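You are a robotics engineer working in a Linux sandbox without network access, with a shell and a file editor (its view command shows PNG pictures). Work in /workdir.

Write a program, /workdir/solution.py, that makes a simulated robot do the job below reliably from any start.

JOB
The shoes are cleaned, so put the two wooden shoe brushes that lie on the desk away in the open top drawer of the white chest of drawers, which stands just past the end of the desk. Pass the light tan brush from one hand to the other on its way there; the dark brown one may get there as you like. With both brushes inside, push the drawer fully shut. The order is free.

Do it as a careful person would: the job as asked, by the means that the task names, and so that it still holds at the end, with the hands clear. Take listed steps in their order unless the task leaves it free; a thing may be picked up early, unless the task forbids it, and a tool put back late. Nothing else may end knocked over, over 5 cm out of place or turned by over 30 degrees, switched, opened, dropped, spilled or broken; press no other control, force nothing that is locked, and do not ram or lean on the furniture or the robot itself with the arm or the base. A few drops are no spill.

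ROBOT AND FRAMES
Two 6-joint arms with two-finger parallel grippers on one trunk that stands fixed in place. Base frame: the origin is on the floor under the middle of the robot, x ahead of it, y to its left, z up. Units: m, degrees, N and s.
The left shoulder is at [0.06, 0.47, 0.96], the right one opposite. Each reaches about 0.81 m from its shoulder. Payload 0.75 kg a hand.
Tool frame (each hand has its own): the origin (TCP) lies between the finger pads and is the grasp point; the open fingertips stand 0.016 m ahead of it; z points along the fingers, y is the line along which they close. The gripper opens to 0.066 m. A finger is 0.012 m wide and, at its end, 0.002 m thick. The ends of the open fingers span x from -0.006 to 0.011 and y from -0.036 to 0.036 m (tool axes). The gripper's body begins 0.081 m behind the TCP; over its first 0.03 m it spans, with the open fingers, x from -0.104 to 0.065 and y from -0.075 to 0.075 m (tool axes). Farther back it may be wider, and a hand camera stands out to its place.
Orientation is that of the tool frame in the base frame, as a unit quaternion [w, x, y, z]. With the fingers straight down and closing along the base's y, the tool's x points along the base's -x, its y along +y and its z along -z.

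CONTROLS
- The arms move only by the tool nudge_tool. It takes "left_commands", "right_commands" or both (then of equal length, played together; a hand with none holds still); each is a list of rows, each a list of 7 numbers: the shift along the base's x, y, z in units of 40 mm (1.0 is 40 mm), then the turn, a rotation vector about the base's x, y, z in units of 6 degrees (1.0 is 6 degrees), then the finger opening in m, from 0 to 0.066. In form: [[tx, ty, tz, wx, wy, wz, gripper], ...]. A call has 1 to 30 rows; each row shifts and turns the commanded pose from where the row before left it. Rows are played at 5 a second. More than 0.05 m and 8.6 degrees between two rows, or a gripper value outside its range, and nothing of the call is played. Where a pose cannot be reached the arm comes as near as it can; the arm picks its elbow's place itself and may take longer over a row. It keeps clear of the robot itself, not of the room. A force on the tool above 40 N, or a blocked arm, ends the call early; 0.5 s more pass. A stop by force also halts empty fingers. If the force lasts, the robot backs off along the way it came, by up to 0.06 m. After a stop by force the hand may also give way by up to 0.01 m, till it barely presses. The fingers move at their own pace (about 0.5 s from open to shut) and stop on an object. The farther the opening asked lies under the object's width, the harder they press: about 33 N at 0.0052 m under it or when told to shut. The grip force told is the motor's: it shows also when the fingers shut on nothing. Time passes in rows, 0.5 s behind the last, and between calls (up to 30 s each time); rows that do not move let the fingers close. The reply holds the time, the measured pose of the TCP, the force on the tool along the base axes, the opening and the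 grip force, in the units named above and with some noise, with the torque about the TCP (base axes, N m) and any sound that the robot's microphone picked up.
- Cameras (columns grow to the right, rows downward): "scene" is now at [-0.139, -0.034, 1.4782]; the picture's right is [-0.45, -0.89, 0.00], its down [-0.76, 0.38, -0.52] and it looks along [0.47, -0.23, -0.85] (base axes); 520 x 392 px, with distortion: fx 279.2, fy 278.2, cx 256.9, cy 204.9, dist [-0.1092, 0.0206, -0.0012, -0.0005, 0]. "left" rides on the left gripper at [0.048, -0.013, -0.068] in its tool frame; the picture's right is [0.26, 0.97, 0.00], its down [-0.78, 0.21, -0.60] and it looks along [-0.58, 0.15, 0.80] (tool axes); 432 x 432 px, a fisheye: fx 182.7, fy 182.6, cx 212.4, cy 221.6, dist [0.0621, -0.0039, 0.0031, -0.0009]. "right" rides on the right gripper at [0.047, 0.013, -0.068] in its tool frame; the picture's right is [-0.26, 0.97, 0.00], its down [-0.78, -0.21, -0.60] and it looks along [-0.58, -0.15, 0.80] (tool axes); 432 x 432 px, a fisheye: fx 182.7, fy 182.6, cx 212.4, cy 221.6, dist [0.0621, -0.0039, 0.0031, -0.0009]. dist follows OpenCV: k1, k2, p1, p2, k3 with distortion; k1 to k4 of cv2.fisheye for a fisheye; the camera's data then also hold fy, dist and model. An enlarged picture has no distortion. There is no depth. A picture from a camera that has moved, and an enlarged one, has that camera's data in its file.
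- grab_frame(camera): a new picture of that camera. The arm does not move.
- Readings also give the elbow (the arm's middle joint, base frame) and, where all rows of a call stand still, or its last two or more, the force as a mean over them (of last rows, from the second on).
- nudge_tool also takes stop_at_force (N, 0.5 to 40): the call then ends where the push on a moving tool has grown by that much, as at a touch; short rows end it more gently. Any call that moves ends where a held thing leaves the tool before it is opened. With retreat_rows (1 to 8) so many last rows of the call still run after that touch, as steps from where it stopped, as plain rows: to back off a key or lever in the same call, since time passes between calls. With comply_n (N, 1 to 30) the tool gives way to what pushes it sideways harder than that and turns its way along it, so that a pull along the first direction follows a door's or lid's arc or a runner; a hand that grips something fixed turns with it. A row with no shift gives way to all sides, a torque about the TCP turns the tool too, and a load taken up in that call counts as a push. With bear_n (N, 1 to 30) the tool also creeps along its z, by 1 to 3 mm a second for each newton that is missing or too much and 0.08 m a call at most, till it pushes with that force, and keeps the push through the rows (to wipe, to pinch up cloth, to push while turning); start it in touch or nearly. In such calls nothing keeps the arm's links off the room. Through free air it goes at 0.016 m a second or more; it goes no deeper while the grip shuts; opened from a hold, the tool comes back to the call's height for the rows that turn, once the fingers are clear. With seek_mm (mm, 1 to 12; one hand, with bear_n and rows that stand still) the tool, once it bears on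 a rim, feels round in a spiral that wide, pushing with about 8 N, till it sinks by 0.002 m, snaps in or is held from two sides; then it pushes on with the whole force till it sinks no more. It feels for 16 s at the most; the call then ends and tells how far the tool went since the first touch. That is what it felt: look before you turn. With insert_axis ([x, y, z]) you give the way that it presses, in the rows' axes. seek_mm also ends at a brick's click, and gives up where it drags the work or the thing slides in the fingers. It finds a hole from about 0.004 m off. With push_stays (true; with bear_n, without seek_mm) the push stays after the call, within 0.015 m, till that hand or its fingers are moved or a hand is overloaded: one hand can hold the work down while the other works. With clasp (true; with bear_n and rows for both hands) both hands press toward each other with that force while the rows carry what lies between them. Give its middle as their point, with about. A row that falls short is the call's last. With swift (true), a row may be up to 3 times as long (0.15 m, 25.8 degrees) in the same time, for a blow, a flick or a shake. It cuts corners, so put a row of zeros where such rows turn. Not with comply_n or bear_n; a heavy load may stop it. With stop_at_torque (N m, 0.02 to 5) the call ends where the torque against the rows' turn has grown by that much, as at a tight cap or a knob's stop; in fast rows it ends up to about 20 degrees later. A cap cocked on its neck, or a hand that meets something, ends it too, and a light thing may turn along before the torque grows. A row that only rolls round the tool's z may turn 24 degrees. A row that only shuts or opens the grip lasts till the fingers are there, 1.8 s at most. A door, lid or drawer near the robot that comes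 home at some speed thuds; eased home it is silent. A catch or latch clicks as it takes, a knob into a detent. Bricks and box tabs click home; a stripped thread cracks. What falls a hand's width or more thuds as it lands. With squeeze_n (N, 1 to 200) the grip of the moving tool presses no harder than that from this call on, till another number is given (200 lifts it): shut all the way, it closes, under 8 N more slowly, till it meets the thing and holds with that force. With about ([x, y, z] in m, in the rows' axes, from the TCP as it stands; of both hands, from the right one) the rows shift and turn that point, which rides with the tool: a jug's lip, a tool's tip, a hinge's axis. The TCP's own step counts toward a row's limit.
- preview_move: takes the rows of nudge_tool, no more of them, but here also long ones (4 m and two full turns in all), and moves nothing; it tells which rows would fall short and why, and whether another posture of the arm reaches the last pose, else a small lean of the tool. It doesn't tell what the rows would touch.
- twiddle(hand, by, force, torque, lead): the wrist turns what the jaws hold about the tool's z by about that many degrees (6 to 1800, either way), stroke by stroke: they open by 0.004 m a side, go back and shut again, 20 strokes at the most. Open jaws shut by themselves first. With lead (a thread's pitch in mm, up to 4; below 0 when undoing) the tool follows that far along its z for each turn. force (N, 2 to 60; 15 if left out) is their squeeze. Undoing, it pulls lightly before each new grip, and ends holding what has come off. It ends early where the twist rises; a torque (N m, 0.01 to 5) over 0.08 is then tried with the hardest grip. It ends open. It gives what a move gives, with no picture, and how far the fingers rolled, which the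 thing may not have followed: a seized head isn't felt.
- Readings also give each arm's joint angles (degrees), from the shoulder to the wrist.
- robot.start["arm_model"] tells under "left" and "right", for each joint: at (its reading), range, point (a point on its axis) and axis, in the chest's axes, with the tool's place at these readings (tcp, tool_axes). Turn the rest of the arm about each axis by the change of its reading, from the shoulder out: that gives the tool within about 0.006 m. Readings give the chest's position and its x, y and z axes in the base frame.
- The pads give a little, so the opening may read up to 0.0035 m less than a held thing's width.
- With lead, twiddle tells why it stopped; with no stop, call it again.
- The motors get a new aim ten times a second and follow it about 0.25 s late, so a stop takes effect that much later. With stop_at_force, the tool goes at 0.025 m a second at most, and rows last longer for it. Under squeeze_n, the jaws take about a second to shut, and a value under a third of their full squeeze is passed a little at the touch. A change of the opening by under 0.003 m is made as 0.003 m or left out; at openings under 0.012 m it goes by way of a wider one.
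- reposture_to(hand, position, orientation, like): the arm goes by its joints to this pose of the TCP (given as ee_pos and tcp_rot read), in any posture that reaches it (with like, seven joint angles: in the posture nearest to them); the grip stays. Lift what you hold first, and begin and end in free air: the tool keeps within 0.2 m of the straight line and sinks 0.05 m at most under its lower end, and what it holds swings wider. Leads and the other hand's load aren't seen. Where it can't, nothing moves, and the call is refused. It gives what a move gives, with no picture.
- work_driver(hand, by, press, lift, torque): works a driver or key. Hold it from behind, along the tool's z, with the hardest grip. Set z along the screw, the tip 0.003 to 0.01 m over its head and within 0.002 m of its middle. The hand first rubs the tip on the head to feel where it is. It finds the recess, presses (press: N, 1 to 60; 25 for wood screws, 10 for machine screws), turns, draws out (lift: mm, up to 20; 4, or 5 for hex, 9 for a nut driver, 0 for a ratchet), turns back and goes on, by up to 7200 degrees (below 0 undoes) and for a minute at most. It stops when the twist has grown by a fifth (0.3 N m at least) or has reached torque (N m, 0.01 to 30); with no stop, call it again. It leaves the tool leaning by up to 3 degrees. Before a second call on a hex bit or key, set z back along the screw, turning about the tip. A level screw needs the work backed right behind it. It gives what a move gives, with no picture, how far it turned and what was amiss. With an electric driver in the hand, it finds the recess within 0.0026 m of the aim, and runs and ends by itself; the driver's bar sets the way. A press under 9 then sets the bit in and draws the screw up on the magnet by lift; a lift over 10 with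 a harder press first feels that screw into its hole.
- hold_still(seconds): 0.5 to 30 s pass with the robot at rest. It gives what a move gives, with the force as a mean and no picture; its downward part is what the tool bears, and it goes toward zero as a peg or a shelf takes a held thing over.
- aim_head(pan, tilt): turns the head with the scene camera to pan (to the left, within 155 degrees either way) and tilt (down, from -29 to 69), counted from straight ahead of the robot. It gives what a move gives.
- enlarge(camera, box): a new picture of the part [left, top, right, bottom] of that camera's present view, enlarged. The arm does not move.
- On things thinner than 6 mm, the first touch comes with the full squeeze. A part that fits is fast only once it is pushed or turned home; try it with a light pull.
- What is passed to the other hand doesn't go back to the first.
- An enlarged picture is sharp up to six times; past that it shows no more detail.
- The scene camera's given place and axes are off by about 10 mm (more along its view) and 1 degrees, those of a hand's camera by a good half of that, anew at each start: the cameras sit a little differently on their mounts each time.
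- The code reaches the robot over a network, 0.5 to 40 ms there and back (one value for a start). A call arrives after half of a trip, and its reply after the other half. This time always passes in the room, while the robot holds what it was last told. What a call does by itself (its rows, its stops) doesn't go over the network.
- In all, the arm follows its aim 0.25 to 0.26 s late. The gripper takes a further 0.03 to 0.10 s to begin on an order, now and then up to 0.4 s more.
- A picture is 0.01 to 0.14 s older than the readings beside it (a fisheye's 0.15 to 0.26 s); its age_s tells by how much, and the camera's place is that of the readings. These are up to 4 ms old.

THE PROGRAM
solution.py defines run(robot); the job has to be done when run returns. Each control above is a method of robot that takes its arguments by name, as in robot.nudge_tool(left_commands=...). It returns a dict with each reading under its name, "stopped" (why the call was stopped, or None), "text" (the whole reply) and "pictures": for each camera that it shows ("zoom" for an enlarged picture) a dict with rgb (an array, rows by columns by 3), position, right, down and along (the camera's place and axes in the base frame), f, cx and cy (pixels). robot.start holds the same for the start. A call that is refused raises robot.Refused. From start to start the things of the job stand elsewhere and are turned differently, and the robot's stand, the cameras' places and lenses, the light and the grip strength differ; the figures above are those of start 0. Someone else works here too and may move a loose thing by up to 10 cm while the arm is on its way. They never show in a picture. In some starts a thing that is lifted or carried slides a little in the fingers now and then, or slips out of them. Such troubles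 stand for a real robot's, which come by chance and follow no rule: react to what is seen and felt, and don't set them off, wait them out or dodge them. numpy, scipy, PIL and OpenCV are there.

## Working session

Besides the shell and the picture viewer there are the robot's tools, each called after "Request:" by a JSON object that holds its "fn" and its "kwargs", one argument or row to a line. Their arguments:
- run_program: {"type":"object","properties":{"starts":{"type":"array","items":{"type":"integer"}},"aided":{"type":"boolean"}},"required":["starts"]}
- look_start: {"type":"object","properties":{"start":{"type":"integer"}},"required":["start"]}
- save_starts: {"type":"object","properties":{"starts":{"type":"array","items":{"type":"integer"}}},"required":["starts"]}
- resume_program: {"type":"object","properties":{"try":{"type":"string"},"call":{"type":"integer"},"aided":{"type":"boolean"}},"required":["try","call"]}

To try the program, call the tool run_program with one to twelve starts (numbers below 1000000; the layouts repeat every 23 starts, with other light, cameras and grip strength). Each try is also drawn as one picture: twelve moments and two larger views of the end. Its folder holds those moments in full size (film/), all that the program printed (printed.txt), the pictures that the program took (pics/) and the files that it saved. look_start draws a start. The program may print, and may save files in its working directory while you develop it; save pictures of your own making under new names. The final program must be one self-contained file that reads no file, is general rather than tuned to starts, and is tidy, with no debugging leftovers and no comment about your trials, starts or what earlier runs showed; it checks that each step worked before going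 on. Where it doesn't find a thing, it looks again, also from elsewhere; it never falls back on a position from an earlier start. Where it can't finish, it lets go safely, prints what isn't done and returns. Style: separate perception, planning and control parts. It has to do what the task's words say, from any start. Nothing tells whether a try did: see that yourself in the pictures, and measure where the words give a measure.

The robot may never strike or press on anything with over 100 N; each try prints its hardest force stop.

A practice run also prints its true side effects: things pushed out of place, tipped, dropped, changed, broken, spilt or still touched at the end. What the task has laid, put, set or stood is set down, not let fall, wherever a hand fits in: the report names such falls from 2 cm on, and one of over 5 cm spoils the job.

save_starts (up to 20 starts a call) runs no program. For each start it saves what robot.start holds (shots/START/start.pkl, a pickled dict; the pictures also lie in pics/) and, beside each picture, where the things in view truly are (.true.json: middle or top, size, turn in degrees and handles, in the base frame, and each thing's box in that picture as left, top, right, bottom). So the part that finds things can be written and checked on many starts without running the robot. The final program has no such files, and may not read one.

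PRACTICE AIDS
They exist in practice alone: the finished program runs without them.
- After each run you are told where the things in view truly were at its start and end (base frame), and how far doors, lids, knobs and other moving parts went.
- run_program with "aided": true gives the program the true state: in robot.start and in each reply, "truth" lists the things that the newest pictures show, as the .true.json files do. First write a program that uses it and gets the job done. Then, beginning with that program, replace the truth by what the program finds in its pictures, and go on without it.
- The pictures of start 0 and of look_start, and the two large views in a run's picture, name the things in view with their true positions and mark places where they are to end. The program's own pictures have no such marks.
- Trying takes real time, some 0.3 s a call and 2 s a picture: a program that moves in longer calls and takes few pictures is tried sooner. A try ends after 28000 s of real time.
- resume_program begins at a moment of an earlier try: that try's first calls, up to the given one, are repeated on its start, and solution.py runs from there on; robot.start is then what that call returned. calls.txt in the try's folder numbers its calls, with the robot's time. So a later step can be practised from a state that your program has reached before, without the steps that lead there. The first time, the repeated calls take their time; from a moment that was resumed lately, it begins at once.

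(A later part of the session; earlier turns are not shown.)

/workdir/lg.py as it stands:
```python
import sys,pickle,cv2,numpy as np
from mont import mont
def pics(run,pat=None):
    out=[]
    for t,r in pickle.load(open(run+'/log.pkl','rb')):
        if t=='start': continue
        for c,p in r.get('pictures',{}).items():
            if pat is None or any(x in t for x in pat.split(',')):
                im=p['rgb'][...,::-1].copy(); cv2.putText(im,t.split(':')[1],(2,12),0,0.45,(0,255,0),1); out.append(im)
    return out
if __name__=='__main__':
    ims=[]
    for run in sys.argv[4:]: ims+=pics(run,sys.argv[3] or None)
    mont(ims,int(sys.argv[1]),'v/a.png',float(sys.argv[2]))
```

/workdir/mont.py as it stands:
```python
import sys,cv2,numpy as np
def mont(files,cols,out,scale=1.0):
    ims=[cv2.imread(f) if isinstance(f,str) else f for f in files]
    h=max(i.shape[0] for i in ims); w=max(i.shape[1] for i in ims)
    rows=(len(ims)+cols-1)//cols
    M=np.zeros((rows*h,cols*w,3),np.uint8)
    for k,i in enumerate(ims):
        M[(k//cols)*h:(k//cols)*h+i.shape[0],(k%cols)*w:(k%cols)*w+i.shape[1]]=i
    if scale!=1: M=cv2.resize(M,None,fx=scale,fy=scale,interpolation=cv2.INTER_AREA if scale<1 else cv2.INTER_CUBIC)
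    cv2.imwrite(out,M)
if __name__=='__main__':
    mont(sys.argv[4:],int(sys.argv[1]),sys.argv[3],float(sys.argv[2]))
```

```bash
cd /workdir; python3 - <<'E'
from lg import *
ims=pics('runs/009_start0','hover_crepe,lifted_crepe')+pics('runs/009_start12','hover_crepe,lifted_crepe')+pics('runs/009_start32','hover_crepe,lifted_crepe')[-2:]+pics('runs/009_start19','above_horse,placed_horse')
mont(ims,4,'v/a.png',0.8)
for s,a in [(0,'lifted_crepe'),(12,'lifted_crepe'),(32,'lifted_crepe'),(19,'placed_horse')]:
    log=pickle.load(open(f'runs/009_start{s}/log.pkl','rb'))
    i=[k for k,(t,r) in enumerate(log) if a in t][0]
    print('==',s); side='left' if 'crepe' in a else 'right'
    for t,r in log[i-6:i+(5 if s==0 else 0)]:
        if side+'_ee_pos' in r:
            th=[x for x in r['truth'] if x['name'][:5]==a[-5:]]
            print(t[:12],r['time_s'],r[side+'_ee_pos'],r[side+'_opening'],r[side+'_contact_force'],(r['stopped'] or '')[:20],[(x['centre'],x['yaw'],x['tilt']) for x in th], [l for l in r['text'].split('\n') if 'sound' in l or 'heard' in l or 'thud' in l])
E
```

```text
== 0
nudge_tool: 70.7 [0.5225, 0.5049, 0.7852] 0.066 [3.1, 1.1, 5.3]  [([0.53, 0.473, 0.766], 102.0, 0)] []
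nudge_tool:s 71.4 [0.5205, 0.5046, 0.7723] 0.066 [-1.5, -1.1, 5.5]  [([0.53, 0.473, 0.766], 102.0, 0)] []
nudge_tool:s 72.1 [0.5204, 0.5046, 0.7711] 0.066 [-10.5, -2.6, 5.5]  [([0.53, 0.473, 0.766], 102.0, 0)] []
nudge_tool:s 72.9 [0.5245, 0.5061, 0.7729] 0.066 [-12.8, -3.9, 6.0]  [([0.53, 0.473, 0.766], 102.0, 0)] []
nudge_tool: 74.2 [0.5248, 0.5064, 0.7727] 0.0329 [-8.3, -0.8, 5.8]  [([0.529, 0.472, 0.766], 103.0, 0)] []
nudge_tool: 75.6 [0.5136, 0.5031, 0.8081] 0.0329 [15.2, 4.1, -9.6]  [([0.518, 0.469, 0.802], 102.0, 1)] []
hold_still:l 76.6 [0.5128, 0.5029, 0.8083] 0.0329 [13.6, 3.6, -9.7]  [([0.517, 0.469, 0.802], 102.0, 1)] []
nudge_tool: 78.7 [0.4507, 0.5077, 0.9335] 0.0 [-2.2, -0.9, 0.3] stopped in row 5 (le [([-0.291, 0.602, 0.041], -144.0, 157)] ['heard: thud, thud']
nudge_tool: 83.6 [0.3844, -0.0652, 0.9157] 0.0 [-9.3, 15.5, 0.7]  [([-0.428, 0.81, 0.016], -85.0, 180)] []
nudge_tool:s 84.3 [0.3836, -0.0719, 0.9202] 0.0 [-10.4, 15.7, 1.3]  [([-0.428, 0.81, 0.016], -85.0, 180)] []
== 12
nudge_tool: 73.5 [0.5878, 0.5533, 0.7808] 0.066 [-2.3, 1.2, 4.6]  [([0.59, 0.586, 0.766], -90.0, 0)] []
nudge_tool:s 74.2 [0.5873, 0.553, 0.7704] 0.066 [-20.3, 1.7, 4.9]  [([0.59, 0.586, 0.766], -90.0, 0)] []
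nudge_tool:s 75.1 [0.591, 0.5519, 0.7717] 0.066 [-11.7, 0.2, 4.8]  [([0.59, 0.586, 0.766], -90.0, 0)] []
nudge_tool: 76.4 [0.5919, 0.5516, 0.7723] 0.0347 [-12.6, 0.5, 2.7]  [([0.597, 0.586, 0.767], -85.0, 0)] []
nudge_tool: 78.3 [0.579, 0.5521, 0.8054] 0.0 [-0.5, 0.3, -0.5] stopped in row 4 (le [([0.588, 0.586, 0.766], -87.0, 0)] []
== 32
nudge_tool: 75.5 [0.6301, 0.6432, 0.8075] 0.066 [4.6, 3.2, 4.5]  [([0.659, 0.633, 0.766], 168.0, 0)] []
nudge_tool:s 76.8 [0.6316, 0.6427, 0.7986] 0.066 [-0.7, -0.5, 2.2] stopped in row 2 (le [([0.66, 0.633, 0.766], 168.0, 0)] []
nudge_tool:s 77.5 [0.6318, 0.6428, 0.7984] 0.066 [-17.6, -4.3, 19.8]  [([0.66, 0.633, 0.766], 168.0, 0)] []
nudge_tool:s 78.5 [0.6337, 0.643, 0.7989] 0.066 [-1.1, -1.2, 1.5] stopped in row 1 (le [([0.66, 0.634, 0.766], 168.0, 0)] []
nudge_tool: 80.0 [0.6342, 0.6414, 0.8005] 0.0 [2.8, 1.2, 2.0]  [([0.661, 0.641, 0.766], 162.0, 0)] []
nudge_tool: 80.9 [0.6158, 0.6388, 0.8086] 0.0 [15.8, 7.1, -9.1]  [([0.661, 0.641, 0.766], 163.0, 0)] []
== 19
hold_still:a 54.9 [0.3378, -0.7568, 0.9297] 0.0369 [2.1, -6.5, 2.3]  [([0.345, -0.74, 0.923], -175.0, 5)] []
nudge_tool: 57.0 [0.3375, -0.7509, 0.7391] 0.0369 [-5.4, 8.0, 6.5]  [([0.353, -0.733, 0.74], -175.0, 7)] []
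nudge_tool: 58.1 [0.3398, -0.7535, 0.7321] 0.0369 [6.9, -11.6, -10.5] stopped in row 3 (ri [([0.356, -0.736, 0.733], -175.0, 7)] []
nudge_tool: 59.4 [0.339, -0.7538, 0.7322] 0.0657 [5.2, -8.6, -8.9]  [([0.357, -0.736, 0.709], -178.0, 0)] []
nudge_tool: 61.3 [0.3387, -0.7542, 0.922] 0.0657 [0.2, 0.4, -8.7]  [([0.357, -0.736, 0.709], -178.0, 0)] []
```

View /workdir/v/a.png

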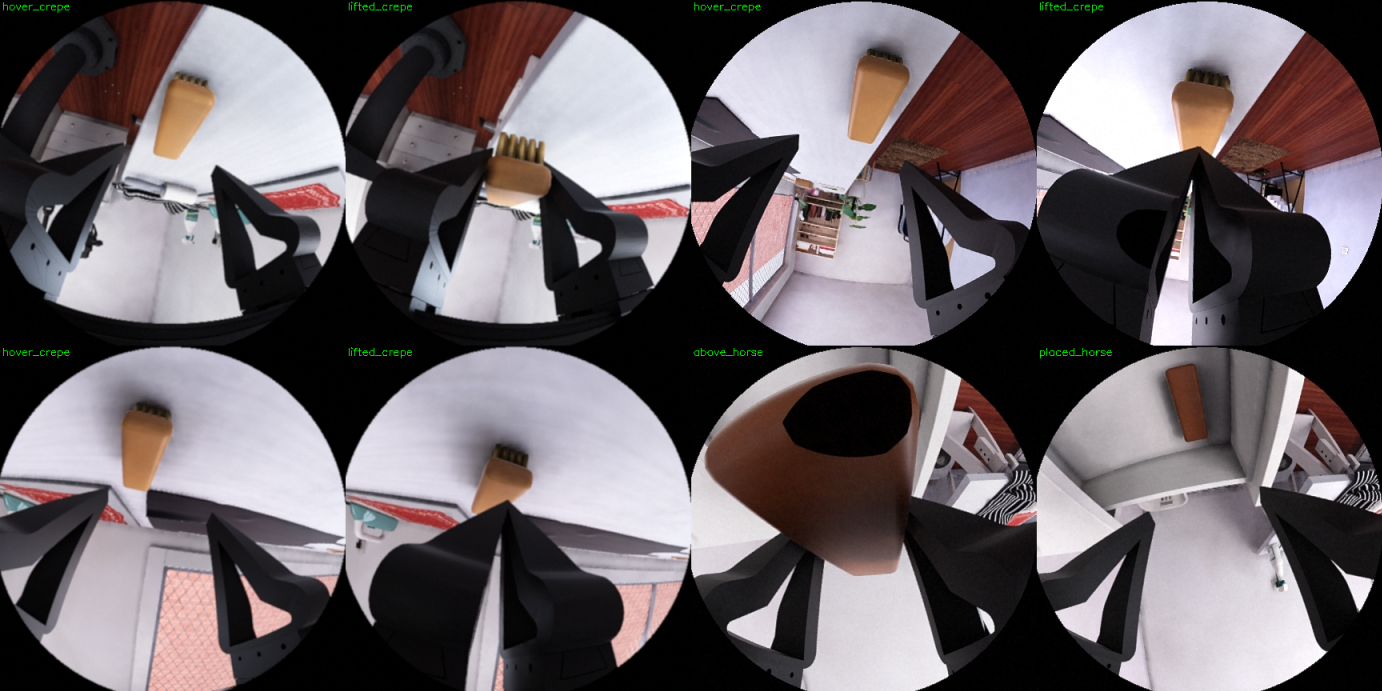

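```bash
cd /workdir; cat > data.py <<'E'
import glob,pickle,numpy as np
def shots(run):
    """all pictures of a run with readings and truth at that time"""
    out=[]; last=None; known={}
    for tag,r in pickle.load(open(run+'/log.pkl','rb')):
        if 'left_ee_pos' in r: last=r
        for t in r.get('truth',[]): known[t['name']]=t
        fresh={t['name']:t for t in r.get('truth',[])}
        for c,p in r.get('pictures',{}).items():
            out.append(dict(run=run,tag=tag.split(':')[-1],cam=c,pic=p,read=last,truth=dict(known),fresh=fresh))
    return out
E
python3 - <<'E'
from data import *; from mont import mont; import cv2
ims=[]
for run in ['runs/009_start12','runs/009_start19','runs/009_start32']:
  S=shots(run)
  for side in ['left','right']:
    P=[s['pic']['rgb'] for s in S if s['cam']==side and s['read'][side+'_opening']>0.065][:3]
    m=np.max(P,0)
    im=(255*(m/255.)**0.6).astype(np.uint8)[120:300,60:370,::-1]
    ims.append(cv2.resize(im,None,fx=2.5,fy=2.5,interpolation=cv2.INTER_CUBIC))
mont(ims,2,'v/a.png')
E
```

```text
(no output)
```

View /workdir/v/a.png

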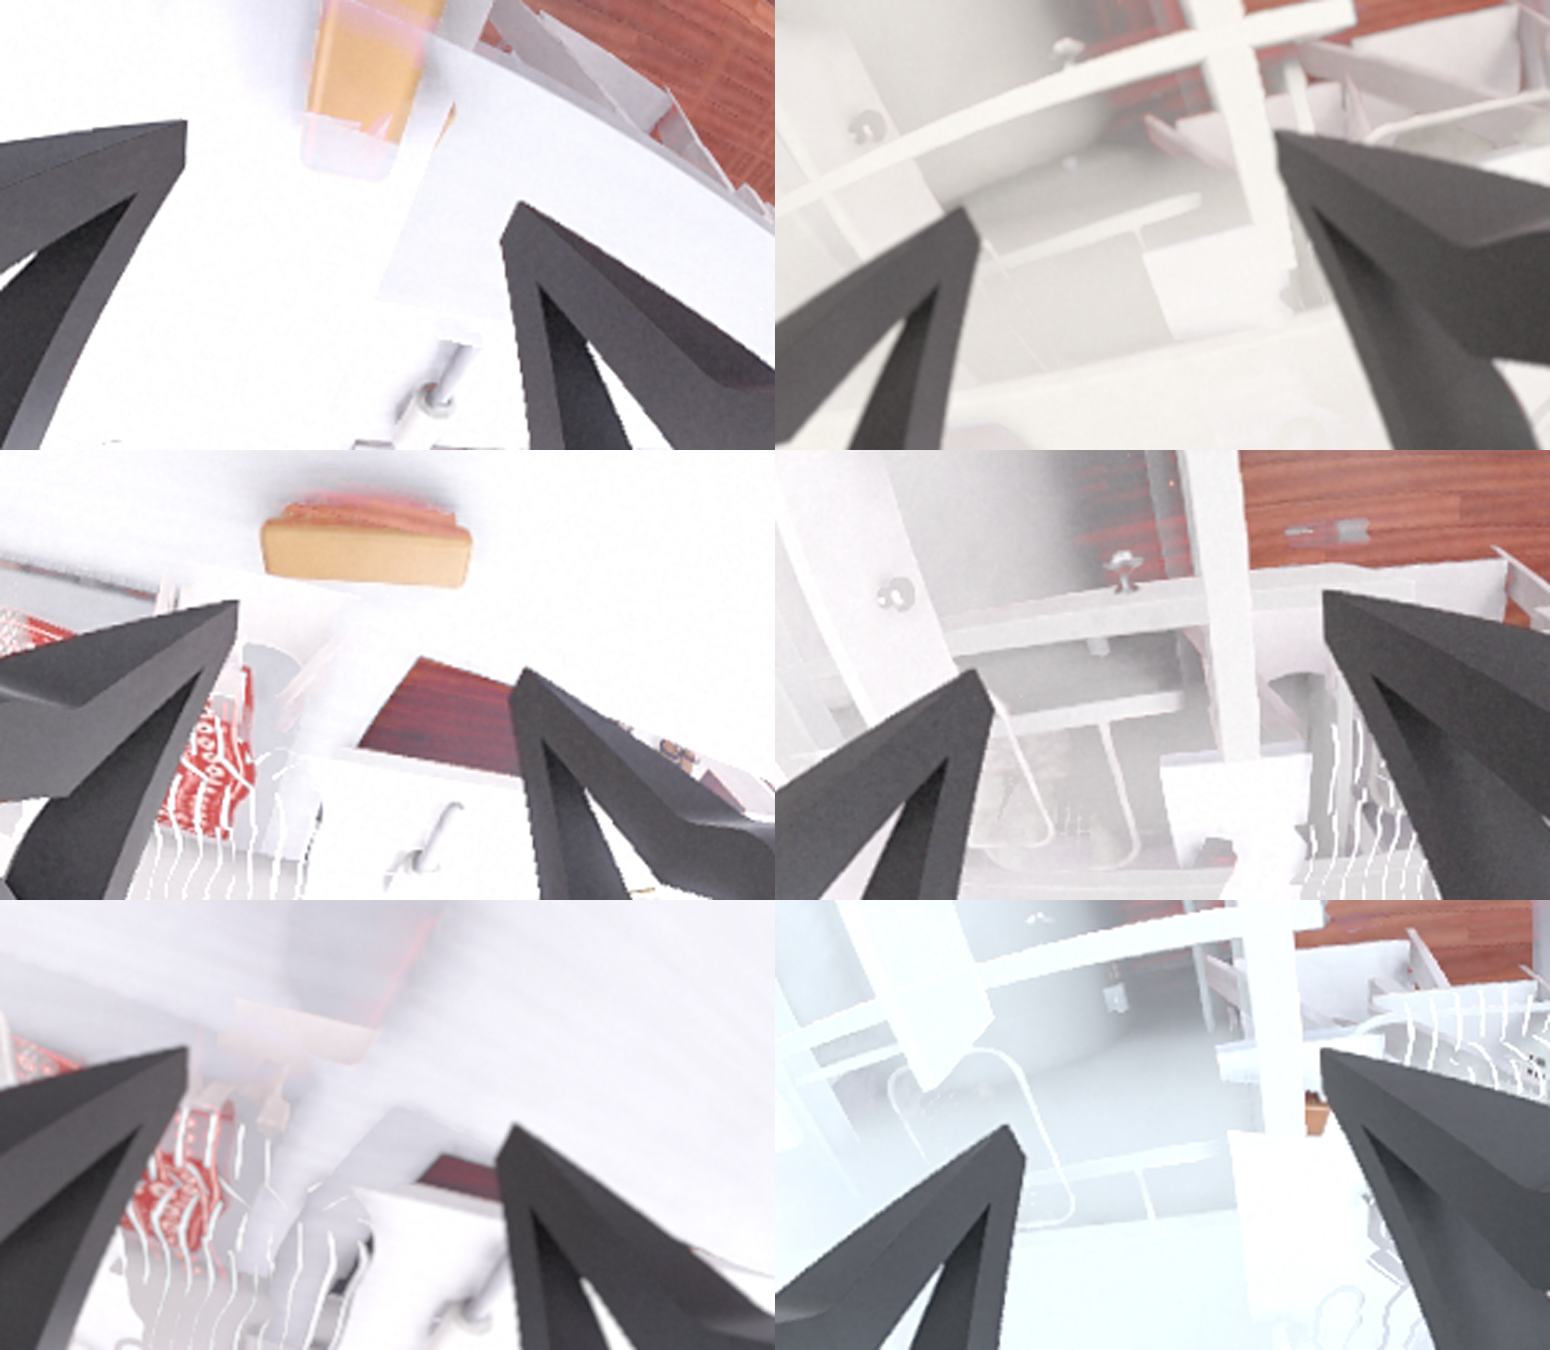

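```bash
cd /workdir && ls && cat dev/base.py && cat dev/rob.py
```

```text
__pycache__
data.py
dev
lg.py
mont.py
pics
runs
shots
solution.py
start0
t.py
tab.py
v
import numpy as np, cv2, pickle
from scipy.spatial.transform import Rotation as Rot

UP = np.array([0., 0., 1.])
def unit(v):
    v = np.asarray(v, float); return v / np.linalg.norm(v)
def rot(axis, deg):
    return Rot.from_rotvec(unit(axis) * np.radians(deg)).as_matrix()
def quat2mat(q):
    return Rot.from_quat([q[1], q[2], q[3], q[0]]).as_matrix()
def mat2quat(R):
    x, y, z, w = Rot.from_matrix(R).as_quat(); return [w, x, y, z]
def rotvec(R):
    return np.degrees(Rot.from_matrix(R).as_rotvec())
def tool(z, x):
    z = unit(z); x = unit(np.asarray(x, float) - z * np.dot(x, z))
    return np.column_stack([x, np.cross(z, x), z])
DOWN = tool([0, 0, -1], [-1, 0, 0])

class Kin:
    """joint vector: 6 angles, right-arm sign convention"""
    def __init__(self, side):
        self.S = np.array([0.06, 0.47 if side == 'left' else -0.47, 0.96])
        self.sign = np.array([-1, 1, 1, -1, 1, -1]) if side == 'left' else np.ones(6)
        self.L1, self.L2, self.L3, self.off = 0.3059, 0.3, 0.1997, 11.31
        self.lo = np.array([-175, -104, 2, -175, -105, -175.]); self.hi = np.array([175, 70, 178, 175, 126, 175.])
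    def from_reading(self, a):
        return np.delete(np.array(a, float), 2) * self.sign
    def to_reading(self, q):
        return list(np.insert(np.array(q) * self.sign, 2, 0.0))
    def frames(self, q):
        Rz = rot(UP, q[0]); a = q[1] + self.off
        E = self.S + Rz @ rot([0, 1, 0], a) @ UP * self.L1
        Rf = Rz @ rot([0, 1, 0], a + q[2] - self.off)
        W = E + Rf @ UP * self.L2
        R = Rf @ rot(UP, q[3]) @ rot([0, 1, 0], q[4]) @ rot(UP, q[5])
        return E, W, W + R[:, 2] * self.L3, R
    def fk(self, q):
        return self.frames(q)[2:]
    def ik(self, p, R):
        W = p - R[:, 2] * self.L3 - self.S
        d = np.linalg.norm(W)
        if d >= self.L1 + self.L2 or d < 0.05: return []
        q0 = np.degrees(np.arctan2(W[1], W[0]))
        th = np.degrees(np.arctan2(np.hypot(W[0], W[1]), W[2]))
        b = np.degrees(np.arccos((self.L1**2 + d * d - self.L2**2) / (2 * self.L1 * d)))
        g = 180 - np.degrees(np.arccos((self.L1**2 + self.L2**2 - d * d) / (2 * self.L1 * self.L2)))
        q1 = th - b - self.off; q2 = g + self.off
        M = (rot(UP, q0) @ rot([0, 1, 0], q1 + q2)).T @ R
        q3 = np.degrees(np.arctan2(M[1, 2], M[0, 2])); q4 = np.degrees(np.arccos(np.clip(M[2, 2], -1, 1)))
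        q5 = np.degrees(np.arctan2(M[2, 1], -M[2, 0]))
        w = lambda a: (a + 180) % 360 - 180
        return [np.array([q0, q1, q2, q3, q4, q5]), np.array([q0, q1, q2, w(q3 + 180), -q4, w(q5 + 180)])]
    def margin(self, q):
        return min((q - self.lo).min(), (self.hi - q).min())

class Cam:
    def __init__(self, pic):
        self.rgb = pic['rgb']; self.p = np.array(pic['position'], float)
        self.R = np.column_stack([pic['right'], pic['down'], pic['along']])
        self.K = np.array([[pic['f'], 0, pic['cx']], [0, pic.get('fy', pic['f']), pic['cy']], [0, 0, 1.]])
        self.model = pic.get('model', 'pinhole'); self.dist = np.array(pic.get('dist', np.zeros(5)), float)
    def project(self, P):
        return self.proj_cam((np.atleast_2d(P) - self.p) @ self.R)
    def proj_cam(self, C):
        if self.model == 'fisheye':
            r = np.hypot(C[:, 0], C[:, 1]) + 1e-12; t = np.arctan2(r, C[:, 2]); k = self.dist
            d = t * (1 + k[0] * t**2 + k[1] * t**4 + k[2] * t**6 + k[3] * t**8) / r
            x, y = C[:, 0] * d, C[:, 1] * d
        else:
            x, y = C[:, 0] / C[:, 2], C[:, 1] / C[:, 2]; k1, k2, p1, p2, k3 = self.dist; r2 = x * x + y * y
            g = 1 + k1 * r2 + k2 * r2**2 + k3 * r2**3
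            x, y = x * g + 2 * p1 * x * y + p2 * (r2 + 2 * x * x), y * g + p1 * (r2 + 2 * y * y) + 2 * p2 * x * y
        return np.column_stack([self.K[0, 0] * x + self.K[0, 2], self.K[1, 1] * y + self.K[1, 2]])
    def rays_cam(self, uv):
        uv = np.atleast_2d(np.asarray(uv, float))
        if self.model == 'fisheye':
            x = (uv[:, 0] - self.K[0, 2]) / self.K[0, 0]; y = (uv[:, 1] - self.K[1, 2]) / self.K[1, 1]
            d = np.hypot(x, y) + 1e-12; t = d.copy(); k = self.dist
            for _ in range(12): t = d / (1 + k[0] * t**2 + k[1] * t**4 + k[2] * t**6 + k[3] * t**8)
            return np.column_stack([x / d * np.sin(t), y / d * np.sin(t), np.cos(t)])
        n = cv2.undistortPoints(uv.reshape(-1, 1, 2), self.K, self.dist).reshape(-1, 2)
        v = np.column_stack([n, np.ones(len(n))]); return v / np.linalg.norm(v, axis=1)[:, None]
    def rays(self, uv): return self.rays_cam(uv) @ self.R.T
    def on_plane(self, uv, z):
        d = self.rays(uv); return self.p + d * ((z - self.p[2]) / d[:, 2])[:, None]
class Rig:
    def __init__(self, robot):
        self.robot = robot; self.r = robot.start; self.log = [('start', robot.start)]
        self.kin = {s: Kin(s) for s in ('left', 'right')}
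        self.grip = {s: 0.066 if self.r[s + '_opening'] > 0.06 else 0.0 for s in ('left', 'right')}
    def pose(self, s): return np.array(self.r[s + '_ee_pos'], float), quat2mat(self.r[s + '_tcp_rot'])
    def q(self, s): return self.kin[s].from_reading(self.r[s + '_joint angles'])
    def truth(self, name):
        for tag, r in reversed(self.log):
            for t in r.get('truth', []):
                if t['name'].startswith(name): return t
    def call(self, name, tag='', **kw):
        r = getattr(self.robot, name)(**kw)
        if 'left_ee_pos' in r: self.r = r
        self.log.append((name + ':' + tag, r)); return r
    def follow(self, s, poses, grip=None, tag='', **kw):
        if grip is not None: self.grip[s] = grip
        p0, R0 = self.pose(s)
        for i in range(0, len(poses), 30):
            rows = []
            for p, R in poses[i:i + 30]:
                rows.append([*((p - p0) / 0.04), *(rotvec(R @ R0.T) / 6), self.grip[s]]); p0, R0 = p, R
            r = self.call('nudge_tool', tag, **{s + '_commands': [[float(x) for x in r] for r in rows]}, **kw)
            if r['stopped']: print(tag, 'STOP', r['stopped']); break
        return r
    def line(self, s, p, R=None, step=0.03, **kw):
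        p0, R0 = self.pose(s); R = R0 if R is None else R; p = np.array(p, float); w = rotvec(R @ R0.T)
        n = int(max(1, np.ceil(np.linalg.norm(p - p0) / step), np.ceil(np.linalg.norm(w) / 7)))
        return self.follow(s, [(p0 + (p - p0) * k / n, Rot.from_rotvec(np.radians(w) * k / n).as_matrix() @ R0) for k in range(1, n + 1)], **kw)
    def settle(self, s, p, R, tol=0.002, n=3):
        for i in range(n):
            if np.linalg.norm(self.pose(s)[0] - p) < tol: break
            self.line(s, p, R, tag='settle')
    def fingers(self, s, w, **kw):
        return self.follow(s, [self.pose(s)] * 3, grip=w, **kw)
    def joints(self, s, p, R, **kw):
        k = self.kin[s]; q0 = self.q(s)
        q1 = k.ik(np.array(p, float), R)[0]
        n = 2
        while True:
            P = [k.fk(q0 + (q1 - q0) * i / n) for i in range(n + 1)]
            if all(np.linalg.norm(a[0] - b[0]) < 0.04 and np.linalg.norm(rotvec(a[1] @ b[1].T)) < 8 for a, b in zip(P, P[1:])): break
            n += 1
        return self.follow(s, P[1:], **kw)
    def report(self, s, tag='', p1=None):
        p, R = self.pose(s)
        print(tag, s, p.round(4), '' if p1 is None else ((p - p1) * 1000).round(1), 'F', self.r[s + '_contact_force'], 'q', self.q(s).round(0), 'o', self.r[s + '_opening'], self.r[s + '_grasp_force'], 't', self.r['time_s'])
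    def save(self): pickle.dump(self.log, open('log.pkl', 'wb'))
```

```bash
cd /workdir && cat dev/e3.py && cat data.py lg.py mont.py && ls runs && nproc && free -g
```

```text
def hand(heading, lean=0., roll=0.):
    """fingers down, camera looking along heading; lean: fingers point along heading; roll about heading"""
    return rot(UP, heading) @ rot([1, 0, 0], roll) @ rot([0, 1, 0], -lean) @ DOWN
def along(deg): return np.array([np.cos(np.radians(deg)), np.sin(np.radians(deg)), 0.])
def reach_ok(k, p, R):
    qs = k.ik(p, R)
    if not qs: return None
    q = qs[0]
    return q if k.margin(q) > 3 and q[2] > 32 and abs(q[5]) < 160 else None
def plan(k, c, yaw, leans, s, rolls):
    best = None
    for h in (yaw, yaw + 180):
        for a in leans:
            for b in rolls:
                R = hand(h, a, b); p = c + along(h) * s
                q = reach_ok(k, p, R)
                if q is None or reach_ok(k, p + UP * 0.06, R) is None: continue
                cost = abs(a - leans[0]) + 3 * abs(b) + 0.1 * abs(q[5]) + 0.5 * max(0, 55 - q[2])
                if best is None or cost < best[0]: best = (cost, h, a, b, p, R)
    return best
def zoom_at(g, cam_pic, P, half, camera='scene', tag=''):
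    u, v = Cam(cam_pic).project(P)[0]; h, w = cam_pic['rgb'].shape[:2]
    hx, hy = half, half * h / w
    u = np.clip(u, hx, w - hx); v = np.clip(v, hy, h - hy)
    return g.call('enlarge', tag, camera=camera, box=[int(u - hx), int(v - hy), int(u + hx), int(v + hy)])
def short(t): return f"   {t['name'][:5]} {t['centre']} yaw {t['yaw']} tilt {t['tilt']} {t['foot_top_z']}"
def snap(g, s, tag):
    g.call('hold_still', tag, seconds=0.5); g.call('grab_frame', tag, camera=s)
def pick(g, s, name, leans, off):
    k = g.kin[s]
    t = g.truth(name); c = np.array(t['centre']); d = unit((c - k.S) * [1, 1, 0])
    p = c - d * 0.06; p[2] = 0.93; R = hand(np.degrees(np.arctan2(d[1], d[0])), 15)
    while reach_ok(k, p, R) is None: p -= d * 0.01
    g.joints(s, p, R); snap(g, s, 'survey_' + name)
    for it in range(3):
        t = g.truth(name); c = np.array(t['centre']); c[2] = 0.773
        b = plan(k, c, t['yaw'], leans, off, [0, 5, -5, 10, -10, 15, -15, 20, -20, 25, -25, 30, -30, 35, -35])
        _, h, a, be, p, R = b; p = p + UP * 0.033 * abs(np.sin(np.radians(be))) * 0.6
        print('plan', name, round(h), a, be)
        if a > 15:
            Rl = hand(h, 10); pl = c + UP * 0.08
            while reach_ok(k, pl, Rl) is None: pl = pl - d * 0.01
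            g.joints(s, pl, Rl); snap(g, s, 'look_' + name)
        g.joints(s, p + UP * 0.06, R); g.settle(s, p + UP * 0.06, R, n=1); snap(g, s, 'hover_' + name)
        if np.linalg.norm(np.array(g.truth(name)['centre'])[:2] - c[:2]) < 0.005: break
    g.line(s, p + UP * 0.008, R, step=0.015); g.settle(s, p, R); g.report(s, 'at', p)
    g.fingers(s, 0.0); g.report(s, 'shut', p); print(short(g.truth(name)))
    g.line(s, p + UP * 0.05 - d * 0.01, R, step=0.015); snap(g, s, 'lifted_' + name); print(short(g.truth(name)), g.r[s + '_opening'])
    p = p - d * 0.08; p[2] = 0.93
    g.line(s, p, R)
    return a
def place(g, name, p, R):
    s = 'right'
    g.joints(s, [p[0], p[1], 0.93], R); g.settle(s, np.array([p[0], p[1], 0.92]), R, n=1); snap(g, s, 'above_' + name); print(short(g.truth(name)))
    g.line(s, p + UP * 0.02, R, step=0.025); g.line(s, p, R, step=0.01); g.report(s, 'low', p); print(short(g.truth(name)))
    g.fingers(s, 0.066); g.line(s, [p[0], p[1], 0.93], R); snap(g, s, 'placed_' + name); print(short(g.truth(name)))
def run(robot):
    g = Rig(robot); s = 'right'
    try:
        g.joints('left', [0.36, 0.52, 1.05], DOWN); g.joints('right', [0.36, -0.47, 1.05], DOWN)
        g.call('aim_head', pan=-62, tilt=45)
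        sc = g.call('grab_frame', 'chest', camera='scene')['pictures']['scene']
        zoom_at(g, sc, [0.2, -0.78, 0.78], 130, tag='chest')
        g.call('aim_head', pan=0, tilt=42)
        sc = g.call('grab_frame', 'desk', camera='scene')['pictures']['scene']
        zoom_at(g, sc, [0.65, 0.47, 0.78], 100, tag='desk'); zoom_at(g, sc, [0.65, -0.35, 0.78], 100, tag='desk')
        t = [t for t in robot.start['truth'] if t['name'] == 'top chest drawer'][0]
        xc = t['centre'][0]; yp = t['handles'][0][1] - 0.029
        g.joints(s, [0.36, -0.70, 1.02], hand(-90, -15)); snap(g, s, 'chest0')
        R = hand(0)
        g.joints(s, [xc + 0.27, yp - 0.04, 0.92], R); snap(g, s, 'chest1')
        p = np.array([xc + 0.27, yp, 0.812])
        g.line(s, p + UP * 0.05, R); g.settle(s, p + UP * 0.05, R, n=1); g.line(s, p + UP * 0.006, R, step=0.015); g.settle(s, p, R, n=2)
        g.fingers(s, 0.0); g.report(s, 'pinch', p); print(g.truth('top chest drawer'), [t['now'] for t in g.r['truth'] if 'now' in t])
        g.line(s, p + [0, min(0.06, -0.622 - yp), 0], R, step=0.01); g.report(s, 'pulled', p); print([t['now'] for t in g.r['truth'] if 'now' in t])
        yp = g.pose(s)[0][1]
        g.fingers(s, 0.066); g.line(s, [p[0], yp, 0.93], R); print([t['now'] for t in g.r['truth'] if 'now' in t])
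        g.line(s, [p[0] - 0.03, yp - 0.12, 0.95], R); snap(g, s, 'chest2')
        a = pick(g, s, 'horse', [0, 5, 10, 15, 20, 25, 30, 35], 0.0)
        place(g, 'horse', np.array([xc + 0.23, yp - 0.108, 0.715]), hand(0, a))
        g.joints(s, [0.38, -0.40, 1.0], hand(-40))
        a = pick(g, 'left', 'crepe', [40, 45], -0.033)
        H = np.array([0.40, -0.10, 0.92]); h = -60
        g.joints('left', H - along(h) * 0.033, hand(h, a)); g.settle('left', H - along(h) * 0.033, hand(h, a), n=1)
        snap(g, 'left', 'offer')
        R = hand(h, -10); p = H + along(h) * 0.033
        g.joints(s, p + along(h) * 0.07 + UP * 0.06, R); snap(g, s, 'meet0')
        g.line(s, p + along(h) * 0.035 + UP * 0.025, R); snap(g, s, 'meet1')
        t = g.truth('crepe'); print(short(t)); p = np.array(t['centre']) + along(h) * 0.033 + UP * 0.005
        g.line(s, p, R, step=0.012); g.settle(s, p, R, n=2); g.report(s, 'meet', p); snap(g, s, 'meet2')
        pass
        g.fingers(s, 0.0); g.report(s, 'took', p)
        g.fingers('left', 0.066); pl, Rl = g.pose('left'); g.line('left', pl - along(h) * 0.08, Rl); snap(g, s, 'took'); print(short(g.truth('crepe')))
        g.joints('left', [0.36, 0.52, 1.05], DOWN)
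        place(g, 'crepe', np.array([xc + 0.10, yp - 0.108, 0.714]), hand(0, -10))
        g.line(s, [xc + 0.17, yp - 0.108, 0.97], hand(0)); snap(g, s, 'both')
        R = hand(-90, 45); p = np.array([xc + 0.29, yp + 0.06, 0.79])
        g.grip[s] = 0.0
        g.joints(s, p + UP * 0.12, R); g.line(s, p, R); g.report(s, 'before push', p)
        y_shut = t0 = [t for t in robot.start['truth'] if t['name'] == 'top chest drawer'][0]['handles'][0][1] - 0.22 + 0.012
        g.line(s, [p[0], y_shut + 0.03, p[2]], R, step=0.02); g.report(s, 'push', np.array([p[0], y_shut, p[2]]))
        g.line(s, [p[0], y_shut - 0.006, p[2]], R, step=0.005); g.report(s, 'push', np.array([p[0], y_shut, p[2]]))
        g.line(s, [p[0], y_shut + 0.1, p[2] + 0.03], R); g.joints(s, [xc + 0.29, y_shut + 0.12, 0.95], hand(-90, 0), grip=0.066); snap(g, s, 'shut')
        g.joints('right', [0.36, -0.40, 1.05], DOWN)
        g.call('aim_head', pan=-62, tilt=45)
        sc = g.call('grab_frame', 'chestshut', camera='scene')['pictures']['scene']
        zoom_at(g, sc, [0.2, -0.78, 0.78], 130, tag='chestshut')
    finally:
        g.save()
import glob,pickle,numpy as np
def shots(run):
    """all pictures of a run with readings and truth at that time"""
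    out=[]; last=None; known={}
    for tag,r in pickle.load(open(run+'/log.pkl','rb')):
        if 'left_ee_pos' in r: last=r
        for t in r.get('truth',[]): known[t['name']]=t
        fresh={t['name']:t for t in r.get('truth',[])}
        for c,p in r.get('pictures',{}).items():
            out.append(dict(run=run,tag=tag.split(':')[-1],cam=c,pic=p,read=last,truth=dict(known),fresh=fresh))
    return out
import sys,pickle,cv2,numpy as np
from mont import mont
def pics(run,pat=None):
    out=[]
    for t,r in pickle.load(open(run+'/log.pkl','rb')):
        if t=='start': continue
        for c,p in r.get('pictures',{}).items():
            if pat is None or any(x in t for x in pat.split(',')):
                im=p['rgb'][...,::-1].copy(); cv2.putText(im,t.split(':')[1],(2,12),0,0.45,(0,255,0),1); out.append(im)
    return out
if __name__=='__main__':
    ims=[]
    for run in sys.argv[4:]: ims+=pics(run,sys.argv[3] or None)
    mont(ims,int(sys.argv[1]),'v/a.png',float(sys.argv[2]))
import sys,cv2,numpy as np
def mont(files,cols,out,scale=1.0):
    ims=[cv2.imread(f) if isinstance(f,str) else f for f in files]
    h=max(i.shape[0] for i in ims); w=max(i.shape[1] for i in ims)
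    rows=(len(ims)+cols-1)//cols
    M=np.zeros((rows*h,cols*w,3),np.uint8)
    for k,i in enumerate(ims):
        M[(k//cols)*h:(k//cols)*h+i.shape[0],(k%cols)*w:(k%cols)*w+i.shape[1]]=i
    if scale!=1: M=cv2.resize(M,None,fx=scale,fy=scale,interpolation=cv2.INTER_AREA if scale<1 else cv2.INTER_CUBIC)
    cv2.imwrite(out,M)
if __name__=='__main__':
    mont(sys.argv[4:],int(sys.argv[1]),sys.argv[3],float(sys.argv[2]))
002_start1
004_start3
005_start3
006_start3
007_start16
007_start3
007_start32
007_start7
008_start3
009_start0
009_start12
009_start14
009_start16
009_start19
009_start29
009_start32
009_start8
2
               total        used        free      shared  buff/cache   available
Mem:               3           0           3           0           0           3
Swap:              0           0           0
```

```bash
cd /workdir && python3 lg.py 6 0.6 '' runs/009_start29 && python3 -c "
import cv2; print(cv2.imread('v/a.png').shape, cv2.__version__)
import scipy, numpy; print(scipy.__version__, numpy.__version__)"
```

```text
(1296, 1872, 3) 4.12.0
1.16.1 2.3.5
```

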